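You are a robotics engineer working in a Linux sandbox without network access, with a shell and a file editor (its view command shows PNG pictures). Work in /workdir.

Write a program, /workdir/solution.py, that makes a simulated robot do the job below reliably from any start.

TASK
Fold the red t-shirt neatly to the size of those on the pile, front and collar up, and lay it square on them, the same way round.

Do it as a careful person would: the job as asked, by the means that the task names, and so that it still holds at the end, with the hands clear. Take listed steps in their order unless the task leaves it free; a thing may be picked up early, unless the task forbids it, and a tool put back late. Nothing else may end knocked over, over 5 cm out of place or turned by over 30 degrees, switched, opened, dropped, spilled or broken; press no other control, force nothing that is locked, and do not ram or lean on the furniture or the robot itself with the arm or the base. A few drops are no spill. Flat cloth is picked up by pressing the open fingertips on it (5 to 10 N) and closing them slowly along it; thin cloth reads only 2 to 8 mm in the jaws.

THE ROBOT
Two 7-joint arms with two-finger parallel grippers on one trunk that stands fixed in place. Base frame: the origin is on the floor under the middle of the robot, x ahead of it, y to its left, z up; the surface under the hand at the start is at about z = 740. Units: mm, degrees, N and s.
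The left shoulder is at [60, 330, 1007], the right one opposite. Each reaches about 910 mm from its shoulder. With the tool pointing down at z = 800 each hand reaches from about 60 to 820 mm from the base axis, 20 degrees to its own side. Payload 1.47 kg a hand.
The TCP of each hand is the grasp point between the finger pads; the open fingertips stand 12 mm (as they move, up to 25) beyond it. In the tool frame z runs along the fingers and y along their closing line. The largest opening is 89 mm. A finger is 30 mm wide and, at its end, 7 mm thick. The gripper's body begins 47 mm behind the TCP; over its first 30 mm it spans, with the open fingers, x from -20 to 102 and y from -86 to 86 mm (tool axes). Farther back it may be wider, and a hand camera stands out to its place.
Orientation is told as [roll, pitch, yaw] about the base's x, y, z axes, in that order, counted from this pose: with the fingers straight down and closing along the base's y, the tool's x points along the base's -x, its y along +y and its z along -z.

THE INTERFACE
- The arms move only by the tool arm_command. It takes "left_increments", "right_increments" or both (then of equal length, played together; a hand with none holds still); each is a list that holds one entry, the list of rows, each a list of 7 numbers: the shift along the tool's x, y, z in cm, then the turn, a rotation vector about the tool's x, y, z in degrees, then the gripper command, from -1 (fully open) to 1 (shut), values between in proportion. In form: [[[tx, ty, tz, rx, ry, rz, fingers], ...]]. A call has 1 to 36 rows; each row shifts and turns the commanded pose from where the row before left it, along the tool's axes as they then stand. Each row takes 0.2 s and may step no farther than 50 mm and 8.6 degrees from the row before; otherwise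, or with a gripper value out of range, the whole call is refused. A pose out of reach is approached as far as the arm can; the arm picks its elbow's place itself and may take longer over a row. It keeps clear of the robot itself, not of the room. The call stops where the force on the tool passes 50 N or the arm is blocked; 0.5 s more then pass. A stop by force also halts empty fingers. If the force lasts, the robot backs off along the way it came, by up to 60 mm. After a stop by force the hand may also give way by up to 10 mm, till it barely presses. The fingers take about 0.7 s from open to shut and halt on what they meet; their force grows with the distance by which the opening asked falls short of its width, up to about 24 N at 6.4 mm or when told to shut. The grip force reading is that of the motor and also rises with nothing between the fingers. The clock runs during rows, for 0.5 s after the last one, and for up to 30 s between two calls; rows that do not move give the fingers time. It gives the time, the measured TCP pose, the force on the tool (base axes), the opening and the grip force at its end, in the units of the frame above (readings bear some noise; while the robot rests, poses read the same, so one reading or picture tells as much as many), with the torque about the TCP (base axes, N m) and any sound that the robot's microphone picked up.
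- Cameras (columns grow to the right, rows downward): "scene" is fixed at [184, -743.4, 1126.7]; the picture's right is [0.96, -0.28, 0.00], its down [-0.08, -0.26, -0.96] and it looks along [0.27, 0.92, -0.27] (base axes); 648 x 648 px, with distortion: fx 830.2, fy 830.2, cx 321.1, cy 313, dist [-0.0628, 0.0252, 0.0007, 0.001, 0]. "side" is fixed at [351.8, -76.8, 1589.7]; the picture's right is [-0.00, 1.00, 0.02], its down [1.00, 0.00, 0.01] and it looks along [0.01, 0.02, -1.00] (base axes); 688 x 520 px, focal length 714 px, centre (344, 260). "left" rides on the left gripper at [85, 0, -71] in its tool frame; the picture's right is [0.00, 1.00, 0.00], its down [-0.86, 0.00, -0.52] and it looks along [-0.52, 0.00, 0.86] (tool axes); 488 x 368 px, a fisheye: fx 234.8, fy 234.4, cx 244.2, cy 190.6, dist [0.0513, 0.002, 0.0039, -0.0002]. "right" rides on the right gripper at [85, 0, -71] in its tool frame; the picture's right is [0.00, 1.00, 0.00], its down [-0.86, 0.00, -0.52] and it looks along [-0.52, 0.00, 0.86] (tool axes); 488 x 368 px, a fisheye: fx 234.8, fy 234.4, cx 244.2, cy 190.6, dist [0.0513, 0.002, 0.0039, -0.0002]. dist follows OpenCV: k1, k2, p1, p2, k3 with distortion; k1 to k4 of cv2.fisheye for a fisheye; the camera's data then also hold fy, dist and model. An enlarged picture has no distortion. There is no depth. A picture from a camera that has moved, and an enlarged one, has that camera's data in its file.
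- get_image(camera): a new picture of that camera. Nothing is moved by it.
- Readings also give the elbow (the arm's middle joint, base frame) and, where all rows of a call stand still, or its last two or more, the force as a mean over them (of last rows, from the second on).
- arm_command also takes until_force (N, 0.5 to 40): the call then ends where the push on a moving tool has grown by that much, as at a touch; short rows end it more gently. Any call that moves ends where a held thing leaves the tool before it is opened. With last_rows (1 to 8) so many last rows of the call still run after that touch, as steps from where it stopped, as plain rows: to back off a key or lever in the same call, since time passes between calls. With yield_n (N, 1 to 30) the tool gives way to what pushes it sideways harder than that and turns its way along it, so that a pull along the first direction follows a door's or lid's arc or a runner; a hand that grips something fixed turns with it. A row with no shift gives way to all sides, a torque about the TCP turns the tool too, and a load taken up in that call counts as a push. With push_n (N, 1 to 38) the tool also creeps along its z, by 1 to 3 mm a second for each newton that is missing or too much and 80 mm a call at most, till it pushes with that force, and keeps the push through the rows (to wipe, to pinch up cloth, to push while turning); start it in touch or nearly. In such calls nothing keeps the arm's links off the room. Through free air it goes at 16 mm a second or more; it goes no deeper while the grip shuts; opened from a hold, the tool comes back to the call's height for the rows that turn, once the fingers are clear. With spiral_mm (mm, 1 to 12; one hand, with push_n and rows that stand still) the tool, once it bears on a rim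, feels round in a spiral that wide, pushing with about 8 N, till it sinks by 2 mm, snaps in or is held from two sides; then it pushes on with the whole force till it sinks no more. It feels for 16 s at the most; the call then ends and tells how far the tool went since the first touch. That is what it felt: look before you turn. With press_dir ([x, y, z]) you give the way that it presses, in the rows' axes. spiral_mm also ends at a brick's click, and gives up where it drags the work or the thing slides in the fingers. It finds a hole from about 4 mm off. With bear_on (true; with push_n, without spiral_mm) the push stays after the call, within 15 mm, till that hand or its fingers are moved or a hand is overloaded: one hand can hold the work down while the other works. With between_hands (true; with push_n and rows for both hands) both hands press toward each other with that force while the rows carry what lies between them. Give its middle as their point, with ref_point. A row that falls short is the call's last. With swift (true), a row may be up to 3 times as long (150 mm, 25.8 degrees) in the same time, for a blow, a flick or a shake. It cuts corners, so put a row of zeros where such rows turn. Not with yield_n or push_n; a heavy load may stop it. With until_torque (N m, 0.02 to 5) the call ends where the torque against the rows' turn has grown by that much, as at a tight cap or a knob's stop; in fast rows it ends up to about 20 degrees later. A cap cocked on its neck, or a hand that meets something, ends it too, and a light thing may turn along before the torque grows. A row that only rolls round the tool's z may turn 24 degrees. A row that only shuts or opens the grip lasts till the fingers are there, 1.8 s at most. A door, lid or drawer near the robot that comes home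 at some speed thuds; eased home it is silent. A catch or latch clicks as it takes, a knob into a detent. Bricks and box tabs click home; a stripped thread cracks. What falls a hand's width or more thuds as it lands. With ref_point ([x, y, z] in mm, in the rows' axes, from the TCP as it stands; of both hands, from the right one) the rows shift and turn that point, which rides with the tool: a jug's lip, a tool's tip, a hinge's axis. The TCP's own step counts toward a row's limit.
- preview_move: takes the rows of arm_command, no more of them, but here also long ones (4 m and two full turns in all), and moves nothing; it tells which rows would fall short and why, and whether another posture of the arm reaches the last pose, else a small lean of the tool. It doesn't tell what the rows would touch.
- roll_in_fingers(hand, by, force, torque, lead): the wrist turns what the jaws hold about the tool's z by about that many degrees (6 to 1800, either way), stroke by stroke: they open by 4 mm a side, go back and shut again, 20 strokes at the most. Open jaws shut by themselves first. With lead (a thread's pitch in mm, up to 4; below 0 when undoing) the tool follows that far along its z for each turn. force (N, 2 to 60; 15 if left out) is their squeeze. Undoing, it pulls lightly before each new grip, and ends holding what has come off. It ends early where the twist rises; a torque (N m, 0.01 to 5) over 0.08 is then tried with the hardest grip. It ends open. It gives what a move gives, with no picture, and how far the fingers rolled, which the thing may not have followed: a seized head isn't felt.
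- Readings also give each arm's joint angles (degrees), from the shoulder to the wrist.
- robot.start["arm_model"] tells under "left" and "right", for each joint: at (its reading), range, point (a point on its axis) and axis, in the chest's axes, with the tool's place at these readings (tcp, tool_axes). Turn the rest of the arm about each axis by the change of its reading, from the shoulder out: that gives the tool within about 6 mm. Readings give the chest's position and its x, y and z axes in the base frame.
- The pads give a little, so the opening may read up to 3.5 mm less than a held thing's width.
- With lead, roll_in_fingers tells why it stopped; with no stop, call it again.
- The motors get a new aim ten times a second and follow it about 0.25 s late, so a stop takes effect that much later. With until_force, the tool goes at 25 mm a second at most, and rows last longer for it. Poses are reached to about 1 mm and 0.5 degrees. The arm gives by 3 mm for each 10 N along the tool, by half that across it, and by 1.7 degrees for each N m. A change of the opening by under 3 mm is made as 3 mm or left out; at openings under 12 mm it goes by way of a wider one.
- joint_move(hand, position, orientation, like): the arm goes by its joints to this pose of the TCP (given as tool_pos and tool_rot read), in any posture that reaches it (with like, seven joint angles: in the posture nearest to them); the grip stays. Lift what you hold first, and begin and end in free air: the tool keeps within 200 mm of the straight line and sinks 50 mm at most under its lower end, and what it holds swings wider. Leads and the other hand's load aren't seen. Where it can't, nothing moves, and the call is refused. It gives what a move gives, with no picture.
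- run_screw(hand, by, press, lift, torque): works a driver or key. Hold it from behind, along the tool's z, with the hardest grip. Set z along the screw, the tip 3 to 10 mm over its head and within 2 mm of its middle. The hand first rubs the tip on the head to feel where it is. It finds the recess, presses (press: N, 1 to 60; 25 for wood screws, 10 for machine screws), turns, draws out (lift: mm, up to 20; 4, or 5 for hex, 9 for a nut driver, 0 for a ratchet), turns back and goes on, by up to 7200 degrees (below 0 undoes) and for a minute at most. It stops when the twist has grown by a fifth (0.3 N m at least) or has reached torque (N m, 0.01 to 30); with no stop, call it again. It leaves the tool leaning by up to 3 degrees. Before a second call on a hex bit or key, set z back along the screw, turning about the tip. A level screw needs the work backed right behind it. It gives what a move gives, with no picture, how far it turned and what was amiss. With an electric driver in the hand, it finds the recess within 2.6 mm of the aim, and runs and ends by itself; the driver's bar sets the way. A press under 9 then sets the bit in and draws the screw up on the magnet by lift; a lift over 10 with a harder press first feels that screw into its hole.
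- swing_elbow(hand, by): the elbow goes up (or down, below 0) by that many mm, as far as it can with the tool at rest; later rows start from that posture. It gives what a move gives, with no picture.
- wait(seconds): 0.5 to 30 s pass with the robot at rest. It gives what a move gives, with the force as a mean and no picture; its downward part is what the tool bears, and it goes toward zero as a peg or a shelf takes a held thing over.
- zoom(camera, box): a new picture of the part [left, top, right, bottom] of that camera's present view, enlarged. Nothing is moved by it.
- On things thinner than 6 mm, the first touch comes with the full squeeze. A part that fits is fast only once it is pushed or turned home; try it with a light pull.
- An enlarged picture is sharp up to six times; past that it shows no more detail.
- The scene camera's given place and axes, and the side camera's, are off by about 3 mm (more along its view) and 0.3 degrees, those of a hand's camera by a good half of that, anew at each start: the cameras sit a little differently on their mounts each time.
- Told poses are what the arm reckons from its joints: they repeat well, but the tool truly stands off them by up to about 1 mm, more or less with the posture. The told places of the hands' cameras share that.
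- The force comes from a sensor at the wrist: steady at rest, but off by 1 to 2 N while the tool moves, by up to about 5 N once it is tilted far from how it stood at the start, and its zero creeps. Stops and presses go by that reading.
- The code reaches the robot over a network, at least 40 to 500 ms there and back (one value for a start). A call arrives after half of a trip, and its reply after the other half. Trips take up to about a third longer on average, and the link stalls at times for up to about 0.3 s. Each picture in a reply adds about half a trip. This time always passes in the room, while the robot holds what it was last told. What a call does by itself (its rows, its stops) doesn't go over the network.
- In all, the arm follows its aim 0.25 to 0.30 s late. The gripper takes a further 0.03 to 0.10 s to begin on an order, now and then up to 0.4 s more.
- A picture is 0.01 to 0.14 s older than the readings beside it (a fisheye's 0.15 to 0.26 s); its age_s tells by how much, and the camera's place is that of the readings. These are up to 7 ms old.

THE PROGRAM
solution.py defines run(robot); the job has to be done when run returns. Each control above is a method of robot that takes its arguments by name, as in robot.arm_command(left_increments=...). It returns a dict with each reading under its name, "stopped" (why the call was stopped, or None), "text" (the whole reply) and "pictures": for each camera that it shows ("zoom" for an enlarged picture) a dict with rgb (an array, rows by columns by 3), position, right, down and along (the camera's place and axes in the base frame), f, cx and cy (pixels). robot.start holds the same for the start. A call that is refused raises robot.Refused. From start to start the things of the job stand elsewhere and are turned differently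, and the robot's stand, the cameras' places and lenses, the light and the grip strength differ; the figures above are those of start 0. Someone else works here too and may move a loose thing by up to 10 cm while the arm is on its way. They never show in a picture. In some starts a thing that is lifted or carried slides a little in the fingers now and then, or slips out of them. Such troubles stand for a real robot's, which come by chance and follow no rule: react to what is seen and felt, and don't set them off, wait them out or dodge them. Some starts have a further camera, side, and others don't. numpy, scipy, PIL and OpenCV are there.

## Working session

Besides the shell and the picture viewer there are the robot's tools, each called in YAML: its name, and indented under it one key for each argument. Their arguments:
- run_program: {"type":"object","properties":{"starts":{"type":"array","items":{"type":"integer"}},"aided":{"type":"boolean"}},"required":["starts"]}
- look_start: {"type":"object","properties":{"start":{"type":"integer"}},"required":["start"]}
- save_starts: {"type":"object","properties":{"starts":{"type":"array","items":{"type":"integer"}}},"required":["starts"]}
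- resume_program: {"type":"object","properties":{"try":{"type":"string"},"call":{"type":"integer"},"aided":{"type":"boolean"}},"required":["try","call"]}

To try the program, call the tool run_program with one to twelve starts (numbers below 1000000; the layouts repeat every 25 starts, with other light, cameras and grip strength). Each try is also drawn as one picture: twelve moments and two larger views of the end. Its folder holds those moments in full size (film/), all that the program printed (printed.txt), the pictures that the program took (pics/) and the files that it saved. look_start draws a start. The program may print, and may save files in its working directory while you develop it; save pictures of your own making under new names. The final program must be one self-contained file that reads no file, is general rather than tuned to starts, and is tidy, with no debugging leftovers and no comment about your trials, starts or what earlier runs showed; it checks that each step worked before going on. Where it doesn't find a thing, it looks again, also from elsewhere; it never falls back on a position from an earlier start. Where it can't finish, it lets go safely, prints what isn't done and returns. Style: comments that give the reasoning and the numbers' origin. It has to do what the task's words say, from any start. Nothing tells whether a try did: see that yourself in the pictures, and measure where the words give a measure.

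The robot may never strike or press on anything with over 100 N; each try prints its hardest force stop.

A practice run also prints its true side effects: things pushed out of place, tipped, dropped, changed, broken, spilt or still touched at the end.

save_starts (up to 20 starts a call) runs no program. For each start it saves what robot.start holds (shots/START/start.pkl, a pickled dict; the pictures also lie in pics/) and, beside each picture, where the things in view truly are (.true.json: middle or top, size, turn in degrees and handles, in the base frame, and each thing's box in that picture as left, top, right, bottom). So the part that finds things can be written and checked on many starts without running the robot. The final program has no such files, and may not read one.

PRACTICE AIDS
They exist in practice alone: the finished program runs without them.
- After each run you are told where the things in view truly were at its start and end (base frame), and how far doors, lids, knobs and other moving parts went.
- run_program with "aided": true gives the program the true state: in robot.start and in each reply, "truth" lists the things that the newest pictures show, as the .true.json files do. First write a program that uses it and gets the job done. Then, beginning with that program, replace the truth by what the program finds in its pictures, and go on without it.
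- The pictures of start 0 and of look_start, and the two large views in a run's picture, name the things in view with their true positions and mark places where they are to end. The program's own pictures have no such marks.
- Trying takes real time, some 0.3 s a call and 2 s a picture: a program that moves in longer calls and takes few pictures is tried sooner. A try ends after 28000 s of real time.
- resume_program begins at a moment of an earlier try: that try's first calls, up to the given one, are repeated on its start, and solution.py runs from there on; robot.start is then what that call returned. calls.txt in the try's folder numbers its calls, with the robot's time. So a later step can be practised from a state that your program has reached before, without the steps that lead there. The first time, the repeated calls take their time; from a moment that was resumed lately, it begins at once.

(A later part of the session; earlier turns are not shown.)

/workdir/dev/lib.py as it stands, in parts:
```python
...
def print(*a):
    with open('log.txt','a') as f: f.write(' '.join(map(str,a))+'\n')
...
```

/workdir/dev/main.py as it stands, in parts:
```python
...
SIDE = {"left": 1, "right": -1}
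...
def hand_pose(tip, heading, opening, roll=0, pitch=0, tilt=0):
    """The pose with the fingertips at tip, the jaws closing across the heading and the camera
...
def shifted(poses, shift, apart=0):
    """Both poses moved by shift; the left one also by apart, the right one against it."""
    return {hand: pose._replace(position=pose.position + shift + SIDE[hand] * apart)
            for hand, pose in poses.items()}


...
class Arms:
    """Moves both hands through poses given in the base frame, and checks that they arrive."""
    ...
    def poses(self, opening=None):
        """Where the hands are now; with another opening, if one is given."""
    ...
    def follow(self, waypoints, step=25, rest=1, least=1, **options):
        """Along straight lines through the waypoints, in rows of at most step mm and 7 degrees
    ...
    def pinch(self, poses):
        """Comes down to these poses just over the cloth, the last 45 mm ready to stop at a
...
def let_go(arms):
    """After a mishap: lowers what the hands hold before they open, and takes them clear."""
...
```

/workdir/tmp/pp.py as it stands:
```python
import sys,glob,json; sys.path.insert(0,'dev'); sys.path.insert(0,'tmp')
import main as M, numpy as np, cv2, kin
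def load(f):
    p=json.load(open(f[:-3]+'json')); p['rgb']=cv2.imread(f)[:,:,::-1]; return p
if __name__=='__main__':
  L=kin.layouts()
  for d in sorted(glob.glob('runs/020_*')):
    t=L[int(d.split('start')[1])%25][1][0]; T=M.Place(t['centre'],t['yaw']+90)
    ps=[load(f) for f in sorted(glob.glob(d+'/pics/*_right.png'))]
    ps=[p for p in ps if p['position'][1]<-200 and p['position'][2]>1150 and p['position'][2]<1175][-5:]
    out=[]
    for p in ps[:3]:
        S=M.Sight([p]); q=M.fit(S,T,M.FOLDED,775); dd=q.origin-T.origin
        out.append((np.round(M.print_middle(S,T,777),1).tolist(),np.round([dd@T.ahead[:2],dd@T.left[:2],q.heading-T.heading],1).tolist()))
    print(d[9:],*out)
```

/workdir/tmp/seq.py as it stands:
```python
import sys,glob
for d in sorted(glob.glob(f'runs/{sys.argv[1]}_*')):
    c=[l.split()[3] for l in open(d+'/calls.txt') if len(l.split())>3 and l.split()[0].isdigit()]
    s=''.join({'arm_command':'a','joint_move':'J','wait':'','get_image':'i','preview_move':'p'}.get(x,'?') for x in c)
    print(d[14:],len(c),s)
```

View /workdir/runs/034_start370004/film.png

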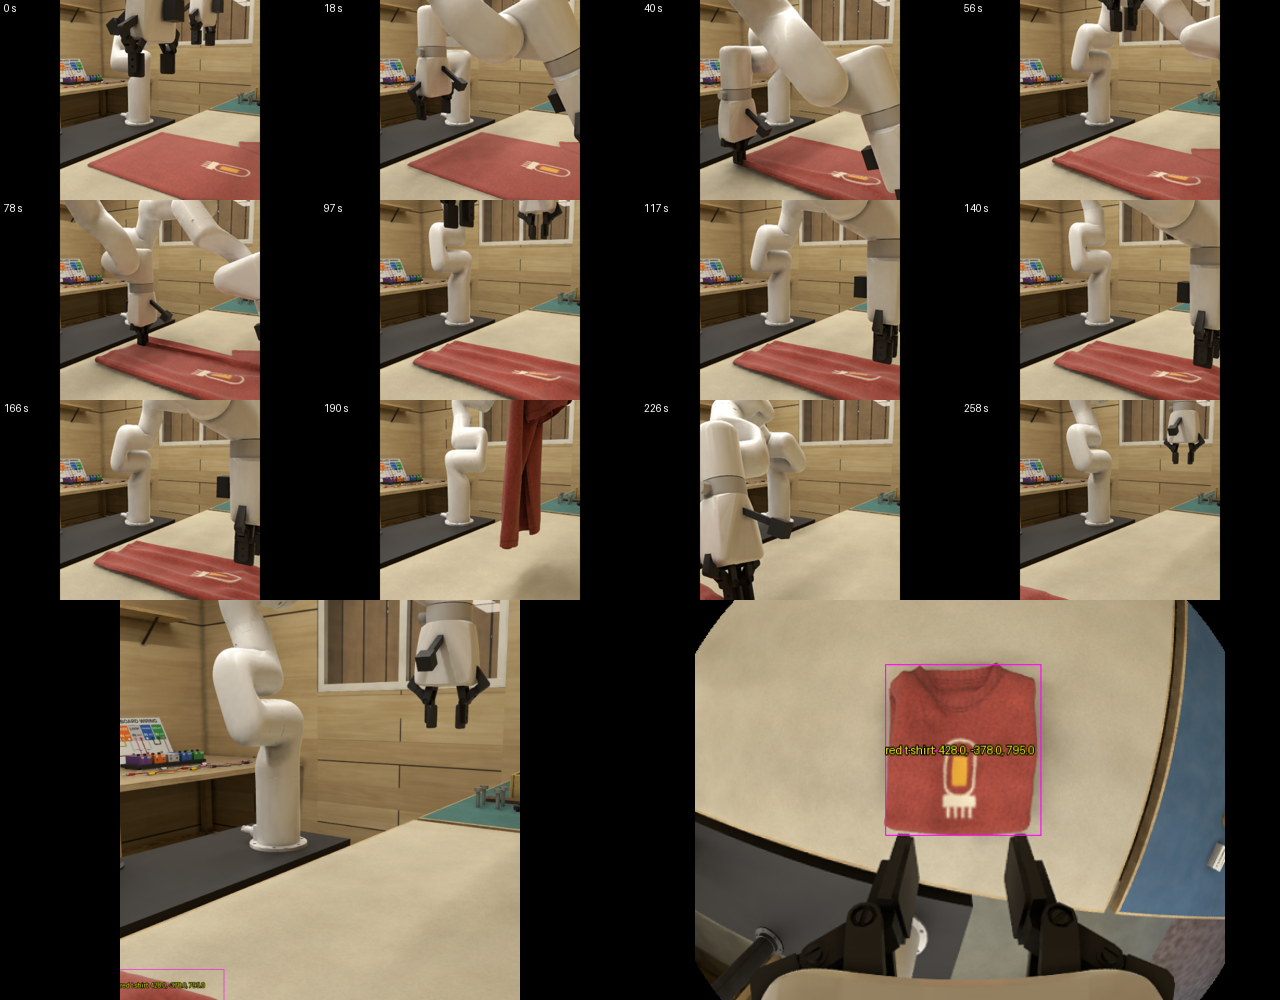

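run_program:
  starts: [440018,450020,460021,470023,480013,490011,500024,510019,520009,530015,540017,550010]

```text
start 440018: the program ran to its end; ended at 174 s after 99 calls; force stops 0; side effects: none; picture: runs/035_start440018/film.png
truly, at the start (base frame, mm): red t-shirt middle [499.0, 40.0, 742.0], its own corners (two of the hem, then the upper outer ends) [[246.0, 232.0, 742.0], [233.0, -132.0, 743.0], [615.0, -239.0, 743.0], [636.0, 309.0, 743.0]], the middle of its top edge [723.0, 31.0, 742.0], 100% lying open; folded red t-shirt middle [414.0, -414.0, 771.0], turned -108.0 degrees; folded red t-shirt middle [424.0, -413.0, 750.0], turned -111.0 degrees
truly, at the end (base frame, mm): red t-shirt middle [403.0, -413.0, 795.0], its own corners (two of the hem, then the upper outer ends) [[531.0, -392.0, 786.0], [492.0, -488.0, 790.0], [368.0, -446.0, 791.0], [409.0, -358.0, 798.0]], the middle of its top edge [519.0, -449.0, 783.0], 28% lying open; folded red t-shirt middle [414.0, -414.0, 771.0], turned -108.0 degrees; folded red t-shirt middle [424.0, -413.0, 750.0], turned -111.0 degrees
The shirt lies folded on the pile.

start 450020: the program ran to its end; ended at 200 s after 108 calls; force stops 0; side effects: none; picture: runs/035_start450020/film.png
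truly, at the start (base frame, mm): red t-shirt middle [497.0, 132.0, 742.0], its own corners (two of the hem, then the upper outer ends) [[239.0, 317.0, 742.0], [236.0, -48.0, 743.0], [621.0, -143.0, 743.0], [626.0, 405.0, 743.0]], the middle of its top edge [721.0, 130.0, 742.0], 100% lying open; folded red t-shirt middle [375.0, -321.0, 771.0], turned -106.0 degrees; folded red t-shirt middle [385.0, -321.0, 750.0], turned -109.0 degrees
truly, at the end (base frame, mm): red t-shirt middle [366.0, -315.0, 793.0], its own corners (two of the hem, then the upper outer ends) [[495.0, -265.0, 789.0], [453.0, -399.0, 789.0], [329.0, -367.0, 791.0], [346.0, -241.0, 790.0]], the middle of its top edge [490.0, -353.0, 782.0], 30% lying open; folded red t-shirt middle [376.0, -321.0, 771.0], turned -106.0 degrees; folded red t-shirt middle [385.0, -321.0, 750.0], turned -109.0 degrees
The shirt lies folded on the pile.

start 460021: the program ran to its end; ended at 239 s after 124 calls; force stops 0; side effects: none; picture: runs/035_start460021/film.png
truly, at the start (base frame, mm): red t-shirt middle [487.0, 10.0, 742.0], its own corners (two of the hem, then the upper outer ends) [[227.0, 192.0, 742.0], [227.0, -172.0, 743.0], [614.0, -264.0, 743.0], [614.0, 285.0, 743.0]], the middle of its top edge [711.0, 10.0, 742.0], 100% lying open; folded red t-shirt middle [374.0, -400.0, 771.0], turned -106.0 degrees; folded red t-shirt middle [383.0, -400.0, 750.0], turned -109.0 degrees
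truly, at the end (base frame, mm): red t-shirt middle [366.0, -398.0, 794.0], its own corners (two of the hem, then the upper outer ends) [[484.0, -380.0, 789.0], [451.0, -482.0, 789.0], [332.0, -461.0, 790.0], [351.0, -351.0, 794.0]], the middle of its top edge [489.0, -431.0, 781.0], 29% lying open; folded red t-shirt middle [374.0, -400.0, 771.0], turned -106.0 degrees; folded red t-shirt middle [383.0, -400.0, 750.0], turned -109.0 degrees
The shirt lies folded on the pile.

start 470023: the program ran to its end; ended at 195 s after 99 calls; force stops 0; side effects: none; picture: runs/035_start470023/film.png
truly, at the start (base frame, mm): red t-shirt middle [509.0, 93.0, 742.0], its own corners (two of the hem, then the upper outer ends) [[255.0, 284.0, 742.0], [243.0, -81.0, 743.0], [627.0, -186.0, 742.0], [644.0, 363.0, 742.0]], the middle of its top edge [733.0, 86.0, 742.0], 100% lying open; folded red t-shirt middle [479.0, -378.0, 771.0], turned -76.0 degrees; folded red t-shirt middle [489.0, -365.0, 750.0], turned -78.0 degrees
truly, at the end (base frame, mm): red t-shirt middle [469.0, -378.0, 793.0], its own corners (two of the hem, then the upper outer ends) [[553.0, -286.0, 790.0], [584.0, -404.0, 787.0], [480.0, -445.0, 790.0], [434.0, -325.0, 791.0]], the middle of its top edge [592.0, -344.0, 783.0], 30% lying open; folded red t-shirt middle [479.0, -378.0, 771.0], turned -75.0 degrees; folded red t-shirt middle [489.0, -365.0, 750.0], turned -78.0 degrees
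The shirt lies folded on the pile.

start 480013: the program ran to its end; ended at 173 s after 97 calls; force stops 0; side effects: none; picture: runs/035_start480013/film.png
truly, at the start (base frame, mm): red t-shirt middle [482.0, -8.0, 742.0], its own corners (two of the hem, then the upper outer ends) [[217.0, 167.0, 742.0], [228.0, -198.0, 743.0], [618.0, -278.0, 743.0], [600.0, 271.0, 743.0]], the middle of its top edge [706.0, 0.0, 742.0], 100% lying open; folded red t-shirt middle [521.0, -482.0, 771.0], turned -80.0 degrees; folded red t-shirt middle [533.0, -470.0, 750.0], turned -83.0 degrees
truly, at the end (base frame, mm): red t-shirt middle [508.0, -484.0, 795.0], its own corners (two of the hem, then the upper outer ends) [[608.0, -424.0, 793.0], [616.0, -500.0, 790.0], [506.0, -536.0, 790.0], [463.0, -435.0, 790.0]], the middle of its top edge [632.0, -464.0, 783.0], 27% lying open; folded red t-shirt middle [521.0, -482.0, 771.0], turned -80.0 degrees; folded red t-shirt middle [533.0, -470.0, 750.0], turned -83.0 degrees
The shirt lies folded on the pile.

start 490011: the program ran to its end; ended at 258 s after 126 calls; force stops 0; side effects: none; picture: runs/035_start490011/film.png
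truly, at the start (base frame, mm): red t-shirt middle [484.0, -63.0, 742.0], its own corners (two of the hem, then the upper outer ends) [[222.0, 117.0, 742.0], [226.0, -248.0, 743.0], [614.0, -336.0, 743.0], [608.0, 213.0, 743.0]], the middle of its top edge [708.0, -60.0, 742.0], 100% lying open; folded red t-shirt middle [432.0, -511.0, 771.0], turned -76.0 degrees; folded red t-shirt middle [442.0, -498.0, 750.0], turned -79.0 degrees
truly, at the end (base frame, mm): red t-shirt middle [415.0, -519.0, 795.0], its own corners (two of the hem, then the upper outer ends) [[503.0, -437.0, 786.0], [513.0, -528.0, 792.0], [405.0, -589.0, 791.0], [346.0, -491.0, 791.0]], the middle of its top edge [540.0, -484.0, 783.0], 29% lying open; folded red t-shirt middle [432.0, -511.0, 771.0], turned -76.0 degrees; folded red t-shirt middle [442.0, -498.0, 750.0], turned -79.0 degrees
The shirt lies folded on the pile.

start 500024: the program ran to its end; ended at 183 s after 100 calls; force stops 0; side effects: none; picture: runs/035_start500024/film.png
truly, at the start (base frame, mm): red t-shirt middle [496.0, 65.0, 742.0], its own corners (two of the hem, then the upper outer ends) [[221.0, 223.0, 742.0], [254.0, -140.0, 743.0], [647.0, -197.0, 743.0], [598.0, 350.0, 743.0]], the middle of its top edge [719.0, 85.0, 742.0], 100% lying open; folded red t-shirt middle [508.0, -425.0, 771.0], turned -86.0 degrees; folded red t-shirt middle [519.0, -418.0, 750.0], turned -89.0 degrees
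truly, at the end (base frame, mm): red t-shirt middle [497.0, -427.0, 794.0], its own corners (two of the hem, then the upper outer ends) [[585.0, -353.0, 800.0], [597.0, -475.0, 791.0], [493.0, -483.0, 791.0], [484.0, -361.0, 792.0]], the middle of its top edge [622.0, -416.0, 783.0], 29% lying open; folded red t-shirt middle [508.0, -425.0, 771.0], turned -86.0 degrees; folded red t-shirt middle [519.0, -418.0, 750.0], turned -89.0 degrees
The shirt lies folded on the pile.

start 510019: the program ran to its end; ended at 175 s after 98 calls; force stops 0; side effects: none; picture: runs/035_start510019/film.png
truly, at the start (base frame, mm): red t-shirt middle [500.0, 43.0, 742.0], its own corners (two of the hem, then the upper outer ends) [[233.0, 214.0, 742.0], [248.0, -150.0, 743.0], [638.0, -226.0, 743.0], [616.0, 322.0, 743.0]], the middle of its top edge [724.0, 52.0, 742.0], 100% lying open; folded red t-shirt middle [344.0, -318.0, 771.0], turned -87.0 degrees; folded red t-shirt middle [354.0, -312.0, 750.0], turned -90.0 degrees
truly, at the end (base frame, mm): red t-shirt middle [334.0, -318.0, 794.0], its own corners (two of the hem, then the upper outer ends) [[436.0, -256.0, 787.0], [438.0, -365.0, 789.0], [315.0, -386.0, 791.0], [309.0, -244.0, 790.0]], the middle of its top edge [461.0, -308.0, 783.0], 29% lying open; folded red t-shirt middle [344.0, -318.0, 771.0], turned -87.0 degrees; folded red t-shirt middle [354.0, -312.0, 750.0], turned -90.0 degrees
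The shirt lies folded on the pile.

start 520009: the program ran to its end; ended at 197 s after 99 calls; force stops 0; side effects: none; picture: runs/035_start520009/film.png
truly, at the start (base frame, mm): red t-shirt middle [498.0, 52.0, 742.0], its own corners (two of the hem, then the upper outer ends) [[225.0, 213.0, 742.0], [254.0, -150.0, 743.0], [646.0, -212.0, 743.0], [603.0, 335.0, 743.0]], the middle of its top edge [721.0, 70.0, 742.0], 100% lying open; folded red t-shirt middle [423.0, -411.0, 771.0], turned -89.0 degrees; folded red t-shirt middle [432.0, -407.0, 750.0], turned -92.0 degrees
truly, at the end (base frame, mm): red t-shirt middle [413.0, -414.0, 795.0], its own corners (two of the hem, then the upper outer ends) [[520.0, -384.0, 788.0], [519.0, -473.0, 790.0], [402.0, -485.0, 790.0], [394.0, -395.0, 792.0]], the middle of its top edge [538.0, -406.0, 783.0], 28% lying open; folded red t-shirt middle [423.0, -411.0, 771.0], turned -89.0 degrees; folded red t-shirt middle [432.0, -407.0, 750.0], turned -92.0 degrees
The shirt lies folded on the pile.

start 530015: the program ran to its end; ended at 170 s after 99 calls; force stops 0; side effects: none; picture: runs/035_start530015/film.png
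truly, at the start (base frame, mm): red t-shirt middle [504.0, 41.0, 742.0], its own corners (two of the hem, then the upper outer ends) [[240.0, 217.0, 742.0], [249.0, -147.0, 743.0], [638.0, -230.0, 743.0], [624.0, 319.0, 743.0]], the middle of its top edge [728.0, 47.0, 742.0], 100% lying open; folded red t-shirt middle [433.0, -437.0, 771.0], turned -66.0 degrees; folded red t-shirt middle [441.0, -428.0, 750.0], turned -69.0 degrees
truly, at the end (base frame, mm): red t-shirt middle [423.0, -439.0, 794.0], its own corners (two of the hem, then the upper outer ends) [[503.0, -351.0, 789.0], [541.0, -439.0, 791.0], [429.0, -510.0, 791.0], [380.0, -425.0, 796.0]], the middle of its top edge [539.0, -389.0, 782.0], 29% lying open; folded red t-shirt middle [433.0, -437.0, 771.0], turned -66.0 degrees; folded red t-shirt middle [441.0, -428.0, 750.0], turned -69.0 degrees
The shirt lies folded on the pile.

start 540017: the program ran to its end; ended at 177 s after 98 calls; force stops 0; side effects: none; picture: runs/035_start540017/film.png
truly, at the start (base frame, mm): red t-shirt middle [525.0, 170.0, 742.0], its own corners (two of the hem, then the upper outer ends) [[248.0, 325.0, 742.0], [285.0, -38.0, 743.0], [679.0, -90.0, 743.0], [623.0, 456.0, 743.0]], the middle of its top edge [748.0, 193.0, 742.0], 100% lying open; folded red t-shirt middle [392.0, -316.0, 771.0], turned -63.0 degrees; folded red t-shirt middle [399.0, -308.0, 750.0], turned -66.0 degrees
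truly, at the end (base frame, mm): red t-shirt middle [384.0, -315.0, 794.0], its own corners (two of the hem, then the upper outer ends) [[459.0, -229.0, 788.0], [497.0, -309.0, 790.0], [376.0, -375.0, 790.0], [350.0, -268.0, 791.0]], the middle of its top edge [497.0, -256.0, 781.0], 29% lying open; folded red t-shirt middle [392.0, -317.0, 771.0], turned -63.0 degrees; folded red t-shirt middle [399.0, -308.0, 750.0], turned -66.0 degrees
The shirt lies folded on the pile.

start 550010: the program ran to its end; ended at 180 s after 97 calls; force stops 0; side effects: none; picture: runs/035_start550010/film.png
truly, at the start (base frame, mm): red t-shirt middle [498.0, 42.0, 742.0], its own corners (two of the hem, then the upper outer ends) [[244.0, 233.0, 742.0], [233.0, -132.0, 743.0], [616.0, -236.0, 743.0], [634.0, 312.0, 743.0]], the middle of its top edge [722.0, 35.0, 742.0], 100% lying open; folded red t-shirt middle [546.0, -434.0, 771.0], turned -105.0 degrees; folded red t-shirt middle [556.0, -436.0, 750.0], turned -107.0 degrees
truly, at the end (base frame, mm): red t-shirt middle [533.0, -429.0, 794.0], its own corners (two of the hem, then the upper outer ends) [[645.0, -386.0, 789.0], [607.0, -499.0, 793.0], [501.0, -477.0, 791.0], [539.0, -381.0, 790.0]], the middle of its top edge [660.0, -458.0, 783.0], 30% lying open; folded red t-shirt middle [546.0, -434.0, 771.0], turned -105.0 degrees; folded red t-shirt middle [556.0, -436.0, 750.0], turned -107.0 degrees
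The shirt lies folded on the pile.
```

```bash
cd /workdir; python tmp/out.py 035; python tmp/seq.py 035 | awk '$2>100'; python tmp/fin.py 035
```

```text
035_start440018  L18  left 104 + 2@  90 | right 104 + 2@  90 | ends 120 124 
035_start450020  L20  left 117 +10@  28 | right 104 + 2@ -26 | ends 122 121 
035_start460021  L21  left 104 + 3@-100 | right 106 + 3@  22 | ends 123 122 
035_start470023  L23  left 112 + 4@  36 | right 111 + 4@  82 | ends 124 124 
035_start480013  L13  left 103 + 3@  18 | right  98 + 4@  92 | ends 120 126 
035_start490011  L11  left 103 + 9@  34 | right 112 + 4@  76 | ends 124 126 
035_start500024  L24  left 108 + 2@  24 | right 110 + 2@  28 | ends 121 126 
035_start510019  L19  left 110 + 4@ 100 | right 106 + 4@  64 | ends 127 120 
035_start520009  L 9  left 104 + 6@-100 | right 107 + 5@  44 | ends 122 124 
035_start530015  L15  left 106 + 2@-100 | right  99 +11@ -36 | ends 122 122 
035_start540017  L17  left 108 + 4@ 100 | right  98 + 2@  46 | ends 125 117 
035_start550010  L10  left 112 + 7@  48 | right 103 + 2@ -88 | ends 124 131 
12 [107.5 112.3  14.8 105.  108.7  32.8 122.9 123.5] [ 4.1  5.7 71.8  4.7  4.7 54.2  1.9  3.5]
450020 108 JJiiJJiiaaaaaaaaaJJiiJJiiaaaaaaaaaJJiiJiJiJiJJiiaaaaaaapaiipaaaaiiapaaaaiiaapaapaapaapaapaaaJJi
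460021 124 JJiiJJiiaaaaaaaaJJiiJJiiaaaaaaaaaJJiiJiJiJiJJiiaaaaaaaJJiiJiJiJiJJiiaaaaaaapaiipaaaaiiaapaapaapaapaapaaaJJi
490011 126 JJiiJJiiaaaaaaaaaJJiiJJiiaaaaaaaaaJJiiJiJiJiJJiiaaaaaaaJJiiJiJiJiJJiiaaaaaaapaiipaaaaaiiaapaapaapaapaapaaaJJi
```

View /workdir/tmp/o.png

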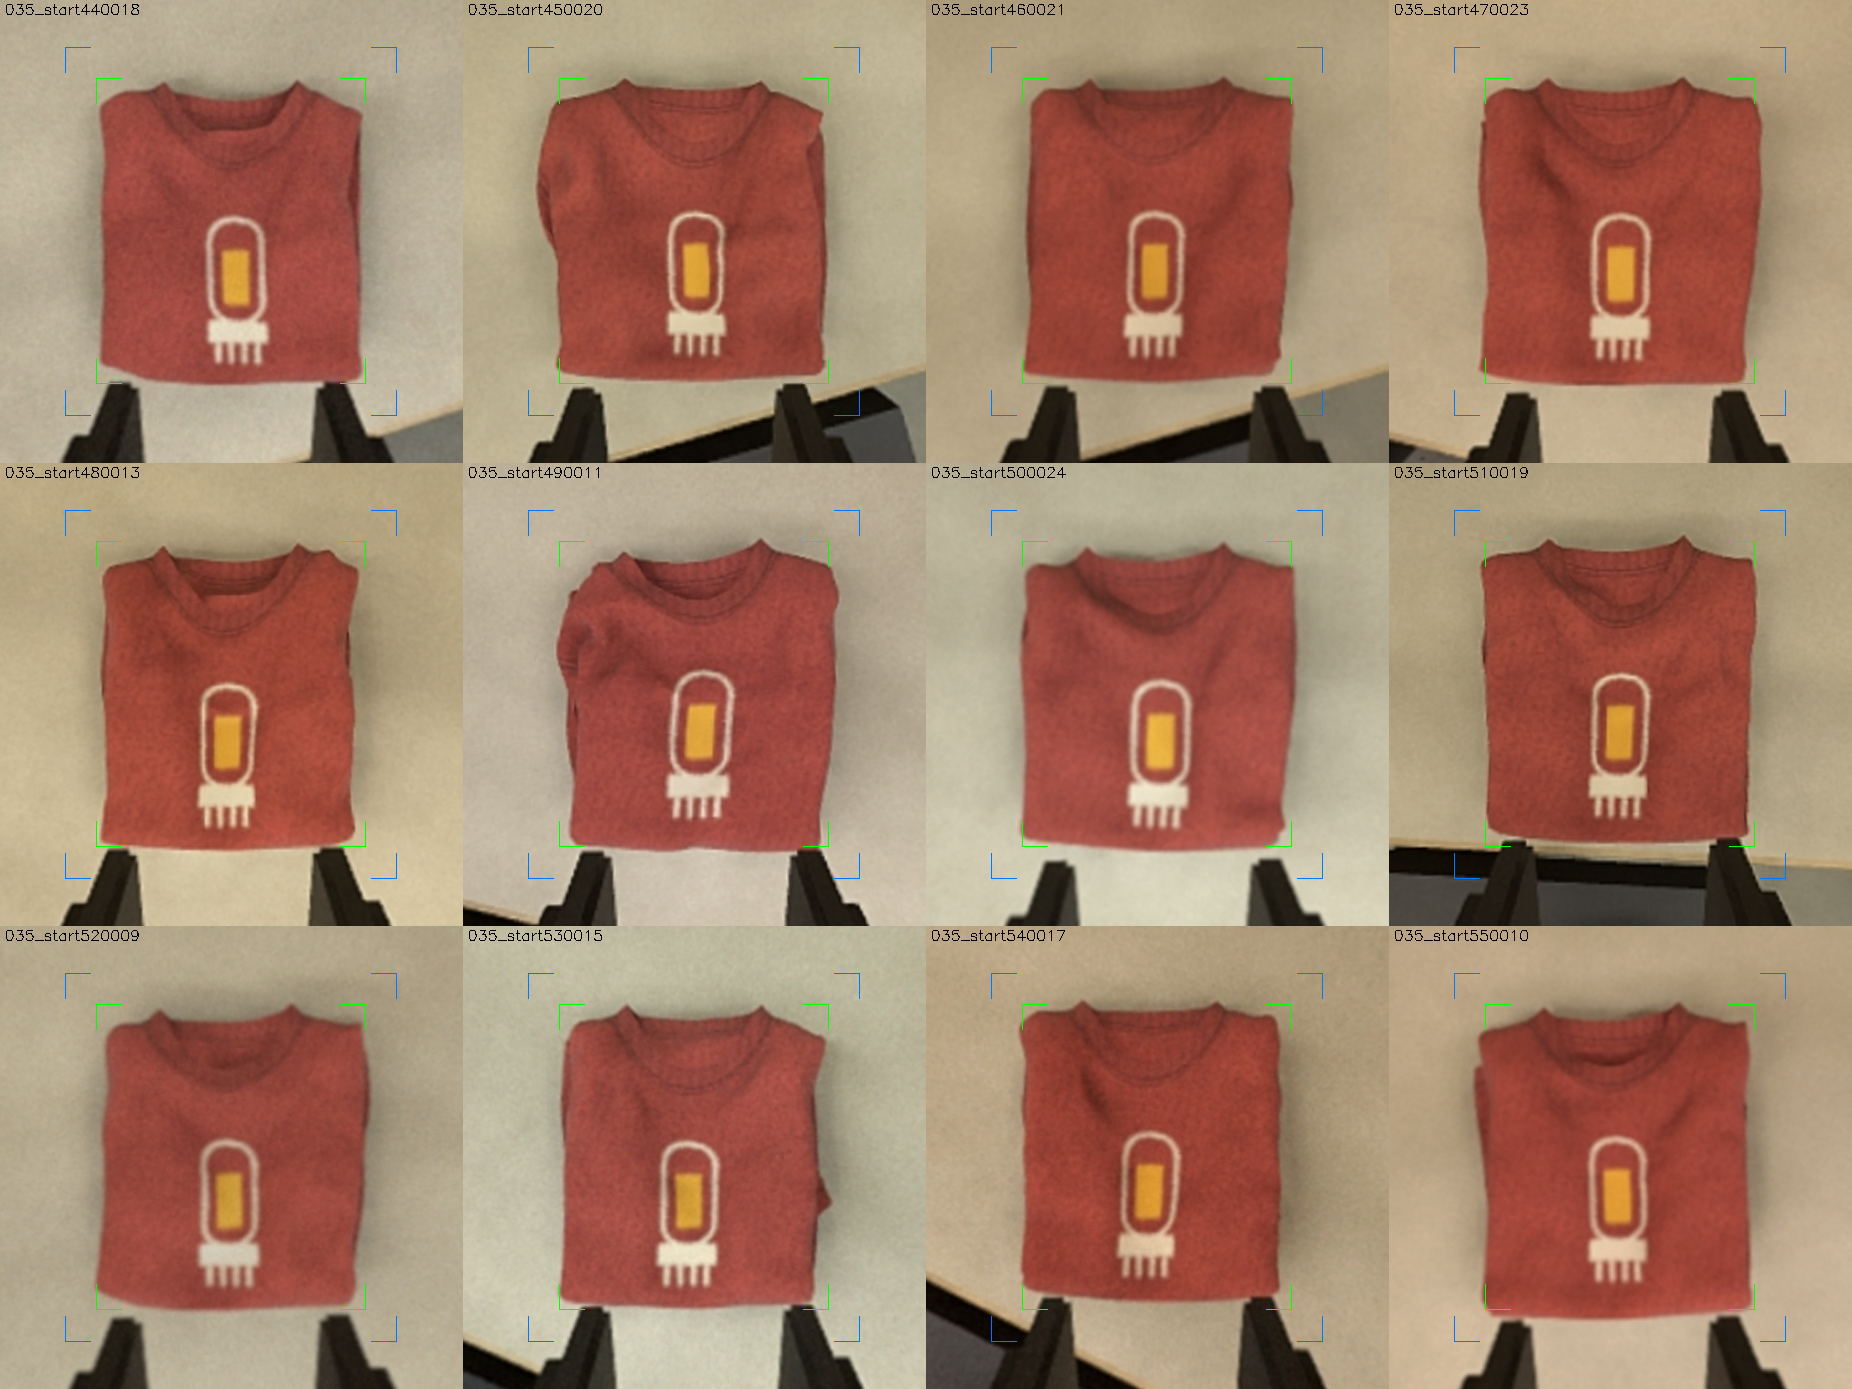

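```bash
cd /workdir; ls dev; grep -h "STRIP_\|HANG" dev/v*.py | grep -v "^ *arms\|pair(" | cut -c1-200 | head -20; cat tmp/w3.py; python tmp/w3.py 029 | cut -c1-200
```

```text
e1.py
e10.py
e11.py
e12.py
e13.py
e14.py
e15.py
e16.py
e17.py
e2.py
e3.py
e4.py
e5.py
e6.py
e7.py
e8.py
e9.py
hook.py
kin.py
lib.py
main.py
main20.py
main22.py
main23.py
main25.py
main27.py
main28.py
main_x.py
v20.py
v21.py
v22.py
v23.py
v24.py
v25.py
v26.py
v27.py
v28.py
v29.py
v30.py
vis.py
    return [dict(STRIP_HALF=84,STRIP_OPENING=44),dict(STRIP_HALF=81,STRIP_OPENING=50)][rng.integers(2)]
    return [dict(STRIP_HALF=84,STRIP_OPENING=44,PINCH_INWARD=0,LIFT_HALF=74,LAY_HALF=81),
            dict(STRIP_HALF=86,STRIP_OPENING=44,PINCH_INWARD=8,LIFT_HALF=72,LAY_HALF=79),
            dict(STRIP_HALF=91,STRIP_OPENING=34,PINCH_INWARD=12,LIFT_HALF=74,LAY_HALF=80),
            dict(STRIP_HALF=91,STRIP_OPENING=34,PINCH_INWARD=6,LIFT_HALF=79,LAY_HALF=85)][rng.integers(4)]
        P.snap(tag,('scene',)); t=P.known.get('shirt'); log('HANG',tag,t['own_corners'][:2],t['neck'])
import sys,glob,re
# w3.py RUN : hold widths, half span and tension from the strip's pinch on
for d in sorted(glob.glob(f'runs/{sys.argv[1]}_*'),key=lambda d:int(d.split('start')[1])):
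    L=open(d+'/log.txt').read().split('\n'); ks=[i for i,l in enumerate(L) if l.startswith('STRIP')]
    if not ks: print(d,'no strip'); continue
    for k in ks:
        out=[]
        for l in L[k:]:
            if 'arm_c' not in l: continue
            w=list(map(float,re.findall(r'w=([\d.]+)',l))); F=[eval(x) for x in re.findall(r'F=(\[.*?\])',l)]; p=[eval(x) for x in re.findall(r'\| (\[.*?\])',l)]
            if w[0]>20:
                if out: break
                continue
            out.append(f"{w[0]}/{w[1]} T{(F[1][1]-F[0][1])/2:.0f}"+(f" h{((p[0][0]-p[1][0])**2+(p[0][1]-p[1][1])**2)**.5/2:.0f}" if not out else ''))
        print(d[9:].ljust(11),' '.join(re.findall(r': ([^,}]+)',L[0])),'|',' | '.join(out))
start100001 280 | 7.1/6.4 T6 h80 | 6.9/6.4 T2 | 6.4/5.3 T-1 | 6.4/5.3 T-0 | 6.4/5.3 T-1 | 6.4/5.3 T-0 | 6.4/5.3 T3 | 6.4/5.3 T3
start100019 0 | 6.8/7.2 T5 h80 | 6.5/6.5 T2 | 6.5/6.1 T-0 | 6.5/6.1 T-0 | 6.5/6.1 T-0 | 6.5/6.1 T-0 | 6.5/6.1 T2 | 6.5/6.1 T2
start100020 280 | 8.5/6.0 T5 h80 | 7.5/6.0 T2 | 7.2/4.8 T-0 | 7.2/4.8 T-0 | 7.2/4.8 T-0 | 7.2/4.8 T-0 | 7.2/4.8 T3 | 7.2/4.8 T3
start100026 0 | 6.8/7.2 T6 h79 | 6.4/6.8 T3 | 6.4/6.4 T1 | 6.4/6.4 T1 | 6.0/6.0 T1 | 6.0/6.0 T1 | 6.0/6.4 T3 | 6.4/6.4 T4
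start100044 280 | 6.2/6.2 T5 h75 | 6.2/4.7 T4 | 5.5/4.7 T0 | 5.1/4.7 T0 | 5.1/4.7 T0 | 5.1/4.7 T0 | 5.1/4.7 T6 | 5.1/4.7 T6
start100045 280 | 6.4/6.9 T5 h79 | 6.4/6.4 T3 | 6.0/6.0 T1 | 6.0/6.0 T1 | 5.2/6.0 T1 | 5.2/6.0 T0 | 5.2/6.0 T3 | 5.2/5.6 T3
start100069 280 | 7.6/7.1 T5 h82 | 6.7/6.7 T1 | 6.3/6.3 T1 | 6.3/6.3 T1 | 6.3/6.3 T1 | 6.3/6.3 T1 | 6.3/6.3 T2 | 6.3/6.7 T2
start100094 280 | 7.0/6.7 T5 h81 | 6.7/6.1 T1 | 6.4/5.1 T-0 | 6.4/5.1 T-0 | 6.4/5.1 T-0 | 6.4/5.1 T-0 | 6.4/4.8 T1 | 6.4/4.8 T1
start100119 280 | 7.2/6.8 T5 h76 | 6.8/6.4 T3 | 6.4/6.0 T1 | 6.4/6.0 T1 | 6.4/6.0 T1 | 6.4/6.0 T1 | 6.4/6.4 T5 | 6.4/6.4 T5
start100144 0 | 6.5/6.8 T5 h84 | 4.8/6.5 T1 | 4.3/6.0 T-0 | 4.3/6.0 T-0 | 4.3/6.0 T0 | 4.3/6.0 T0 | 4.3/6.0 T1 | 4.3/6.0 T2
start100169 280 | 7.2/6.8 T6 h80 | 6.8/6.0 T3 | 6.5/5.2 T1 | 6.5/5.2 T0 | 6.5/5.2 T0 | 6.5/5.2 T0 | 6.8/5.2 T4 | 6.5/5.2 T4
start100194 0 | 6.8/7.1 T5 h78 | 6.5/6.5 T3 | 5.9/5.9 T0 | 5.9/5.9 T0 | 5.6/5.9 T-0 | 5.6/5.9 T0 | 5.3/6.5 T2 | 5.3/6.5 T3 | 5.3/5.9 T2 | 5.3/5.9 T0 | 5.3/5.9 T0 | 5.3/5.9 T2 | 5.3/6.5 T3
```

```bash
cd /workdir; cmp solution.py dev/main.py && cmp solution.py runs/035_start550010/solution.py && echo same; cat > tmp/mock.py <<'E'
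import sys,pickle,copy; sys.path.insert(0,'.'); import numpy as np, solution as S
from scipy.spatial.transform import Rotation as R
class Mock:
    class Refused(Exception): pass
    def __init__(s,jolt=None): s.start=pickle.load(open('shots/0/start.pkl','rb')); s.r={k:v for k,v in s.start.items() if k!='pictures'}; s.jolt=jolt; s.log=[]
    def arm_command(s,left_increments,right_increments,**o):
        r=copy.deepcopy(s.r); r['stopped']=None
        for h,rows in (('left',left_increments[0]),('right',right_increments[0])):
            assert 1<=len(rows)<=36
            p=np.array(r[h+'_tool_pos']); A=R.from_euler('xyz',r[h+'_tool_rot'],degrees=True).as_matrix()@S.DOWN
            for x in rows:
                assert np.linalg.norm(x[:3])<=5 and np.linalg.norm(x[3:6])<=8.6
                p=p+A@np.array(x[:3])*10; A=A@R.from_rotvec(x[3:6],degrees=True).as_matrix()
            r[h+'_tool_pos']=p.tolist(); r[h+'_tool_rot']=R.from_matrix(A@S.DOWN).as_euler('xyz',degrees=True).tolist()
            r[h+'_width']=max(4,(1-x[6])*44.5); r[h+'_ft_force']=[0,0,7 if 'push_n' in o else 0]
        if s.jolt and x[6]==1: r['stopped']='force limit'; r['right_width']=s.jolt.pop(0)
        s.r=r; s.log.append((round(r['left_tool_pos'][2]),round(r['right_width']),r['stopped'])); return r
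low={h:S.hand_pose(np.array([450,100*S.SIDE[h],751.]),0,40) for h in S.HANDS}
for jolt in ([],[3],[25],[25]*5):
    m=Mock(list(jolt)); a=S.Arms(m)
    try: a.pinch(low); out='pinched'
    except S.Trouble as t: out=str(t)
    print(jolt,out,m.log[2:]); m.log=[]; S.let_go(a); print('   let_go',m.log)
m=Mock(); a=S.Arms(m); a.pinch(low); a.follow([S.shifted(a.poses(),450*S.UP)]); m.log=[]; S.let_go(a); print('from high',m.log)
E
python tmp/mock.py; grep -nE "open\(|pickle|truth|aided|import" solution.py; python -m pyflakes solution.py 2>/dev/null
```

```text
same
[] pinched [(775, 40, None), (775, 4, None)]
   let_go [(775, 44, None), (1020, 44, None)]
[3] pinched [(775, 40, None), (775, 3, 'force limit')]
   let_go [(775, 44, None), (1020, 44, None)]
[25] pinched [(775, 40, None), (775, 25, 'force limit'), (775, 40, None), (775, 4, None)]
   let_go [(775, 44, None), (1020, 44, None)]
[25, 25, 25, 25, 25] the fingertips didn't come down and close on the cloth [(775, 40, None), (775, 25, 'force limit'), (775, 40, None), (775, 25, 'force limit'), (775, 40, None), (775, 25, 'force limit'), (775, 40, None), (775, 25, 'force limit'), (775, 40, None), (775, 25, 'force limit')]
   let_go [(775, 44, None), (1020, 44, None)]
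from high [(870, 4, None), (870, 44, None), (1020, 44, None)]
11:from collections import namedtuple
12:from contextlib import suppress
14:import cv2
15:import numpy as np
16:from scipy.ndimage import map_coordinates
17:from scipy.optimize import least_squares
18:from scipy.spatial.transform import Rotation
```

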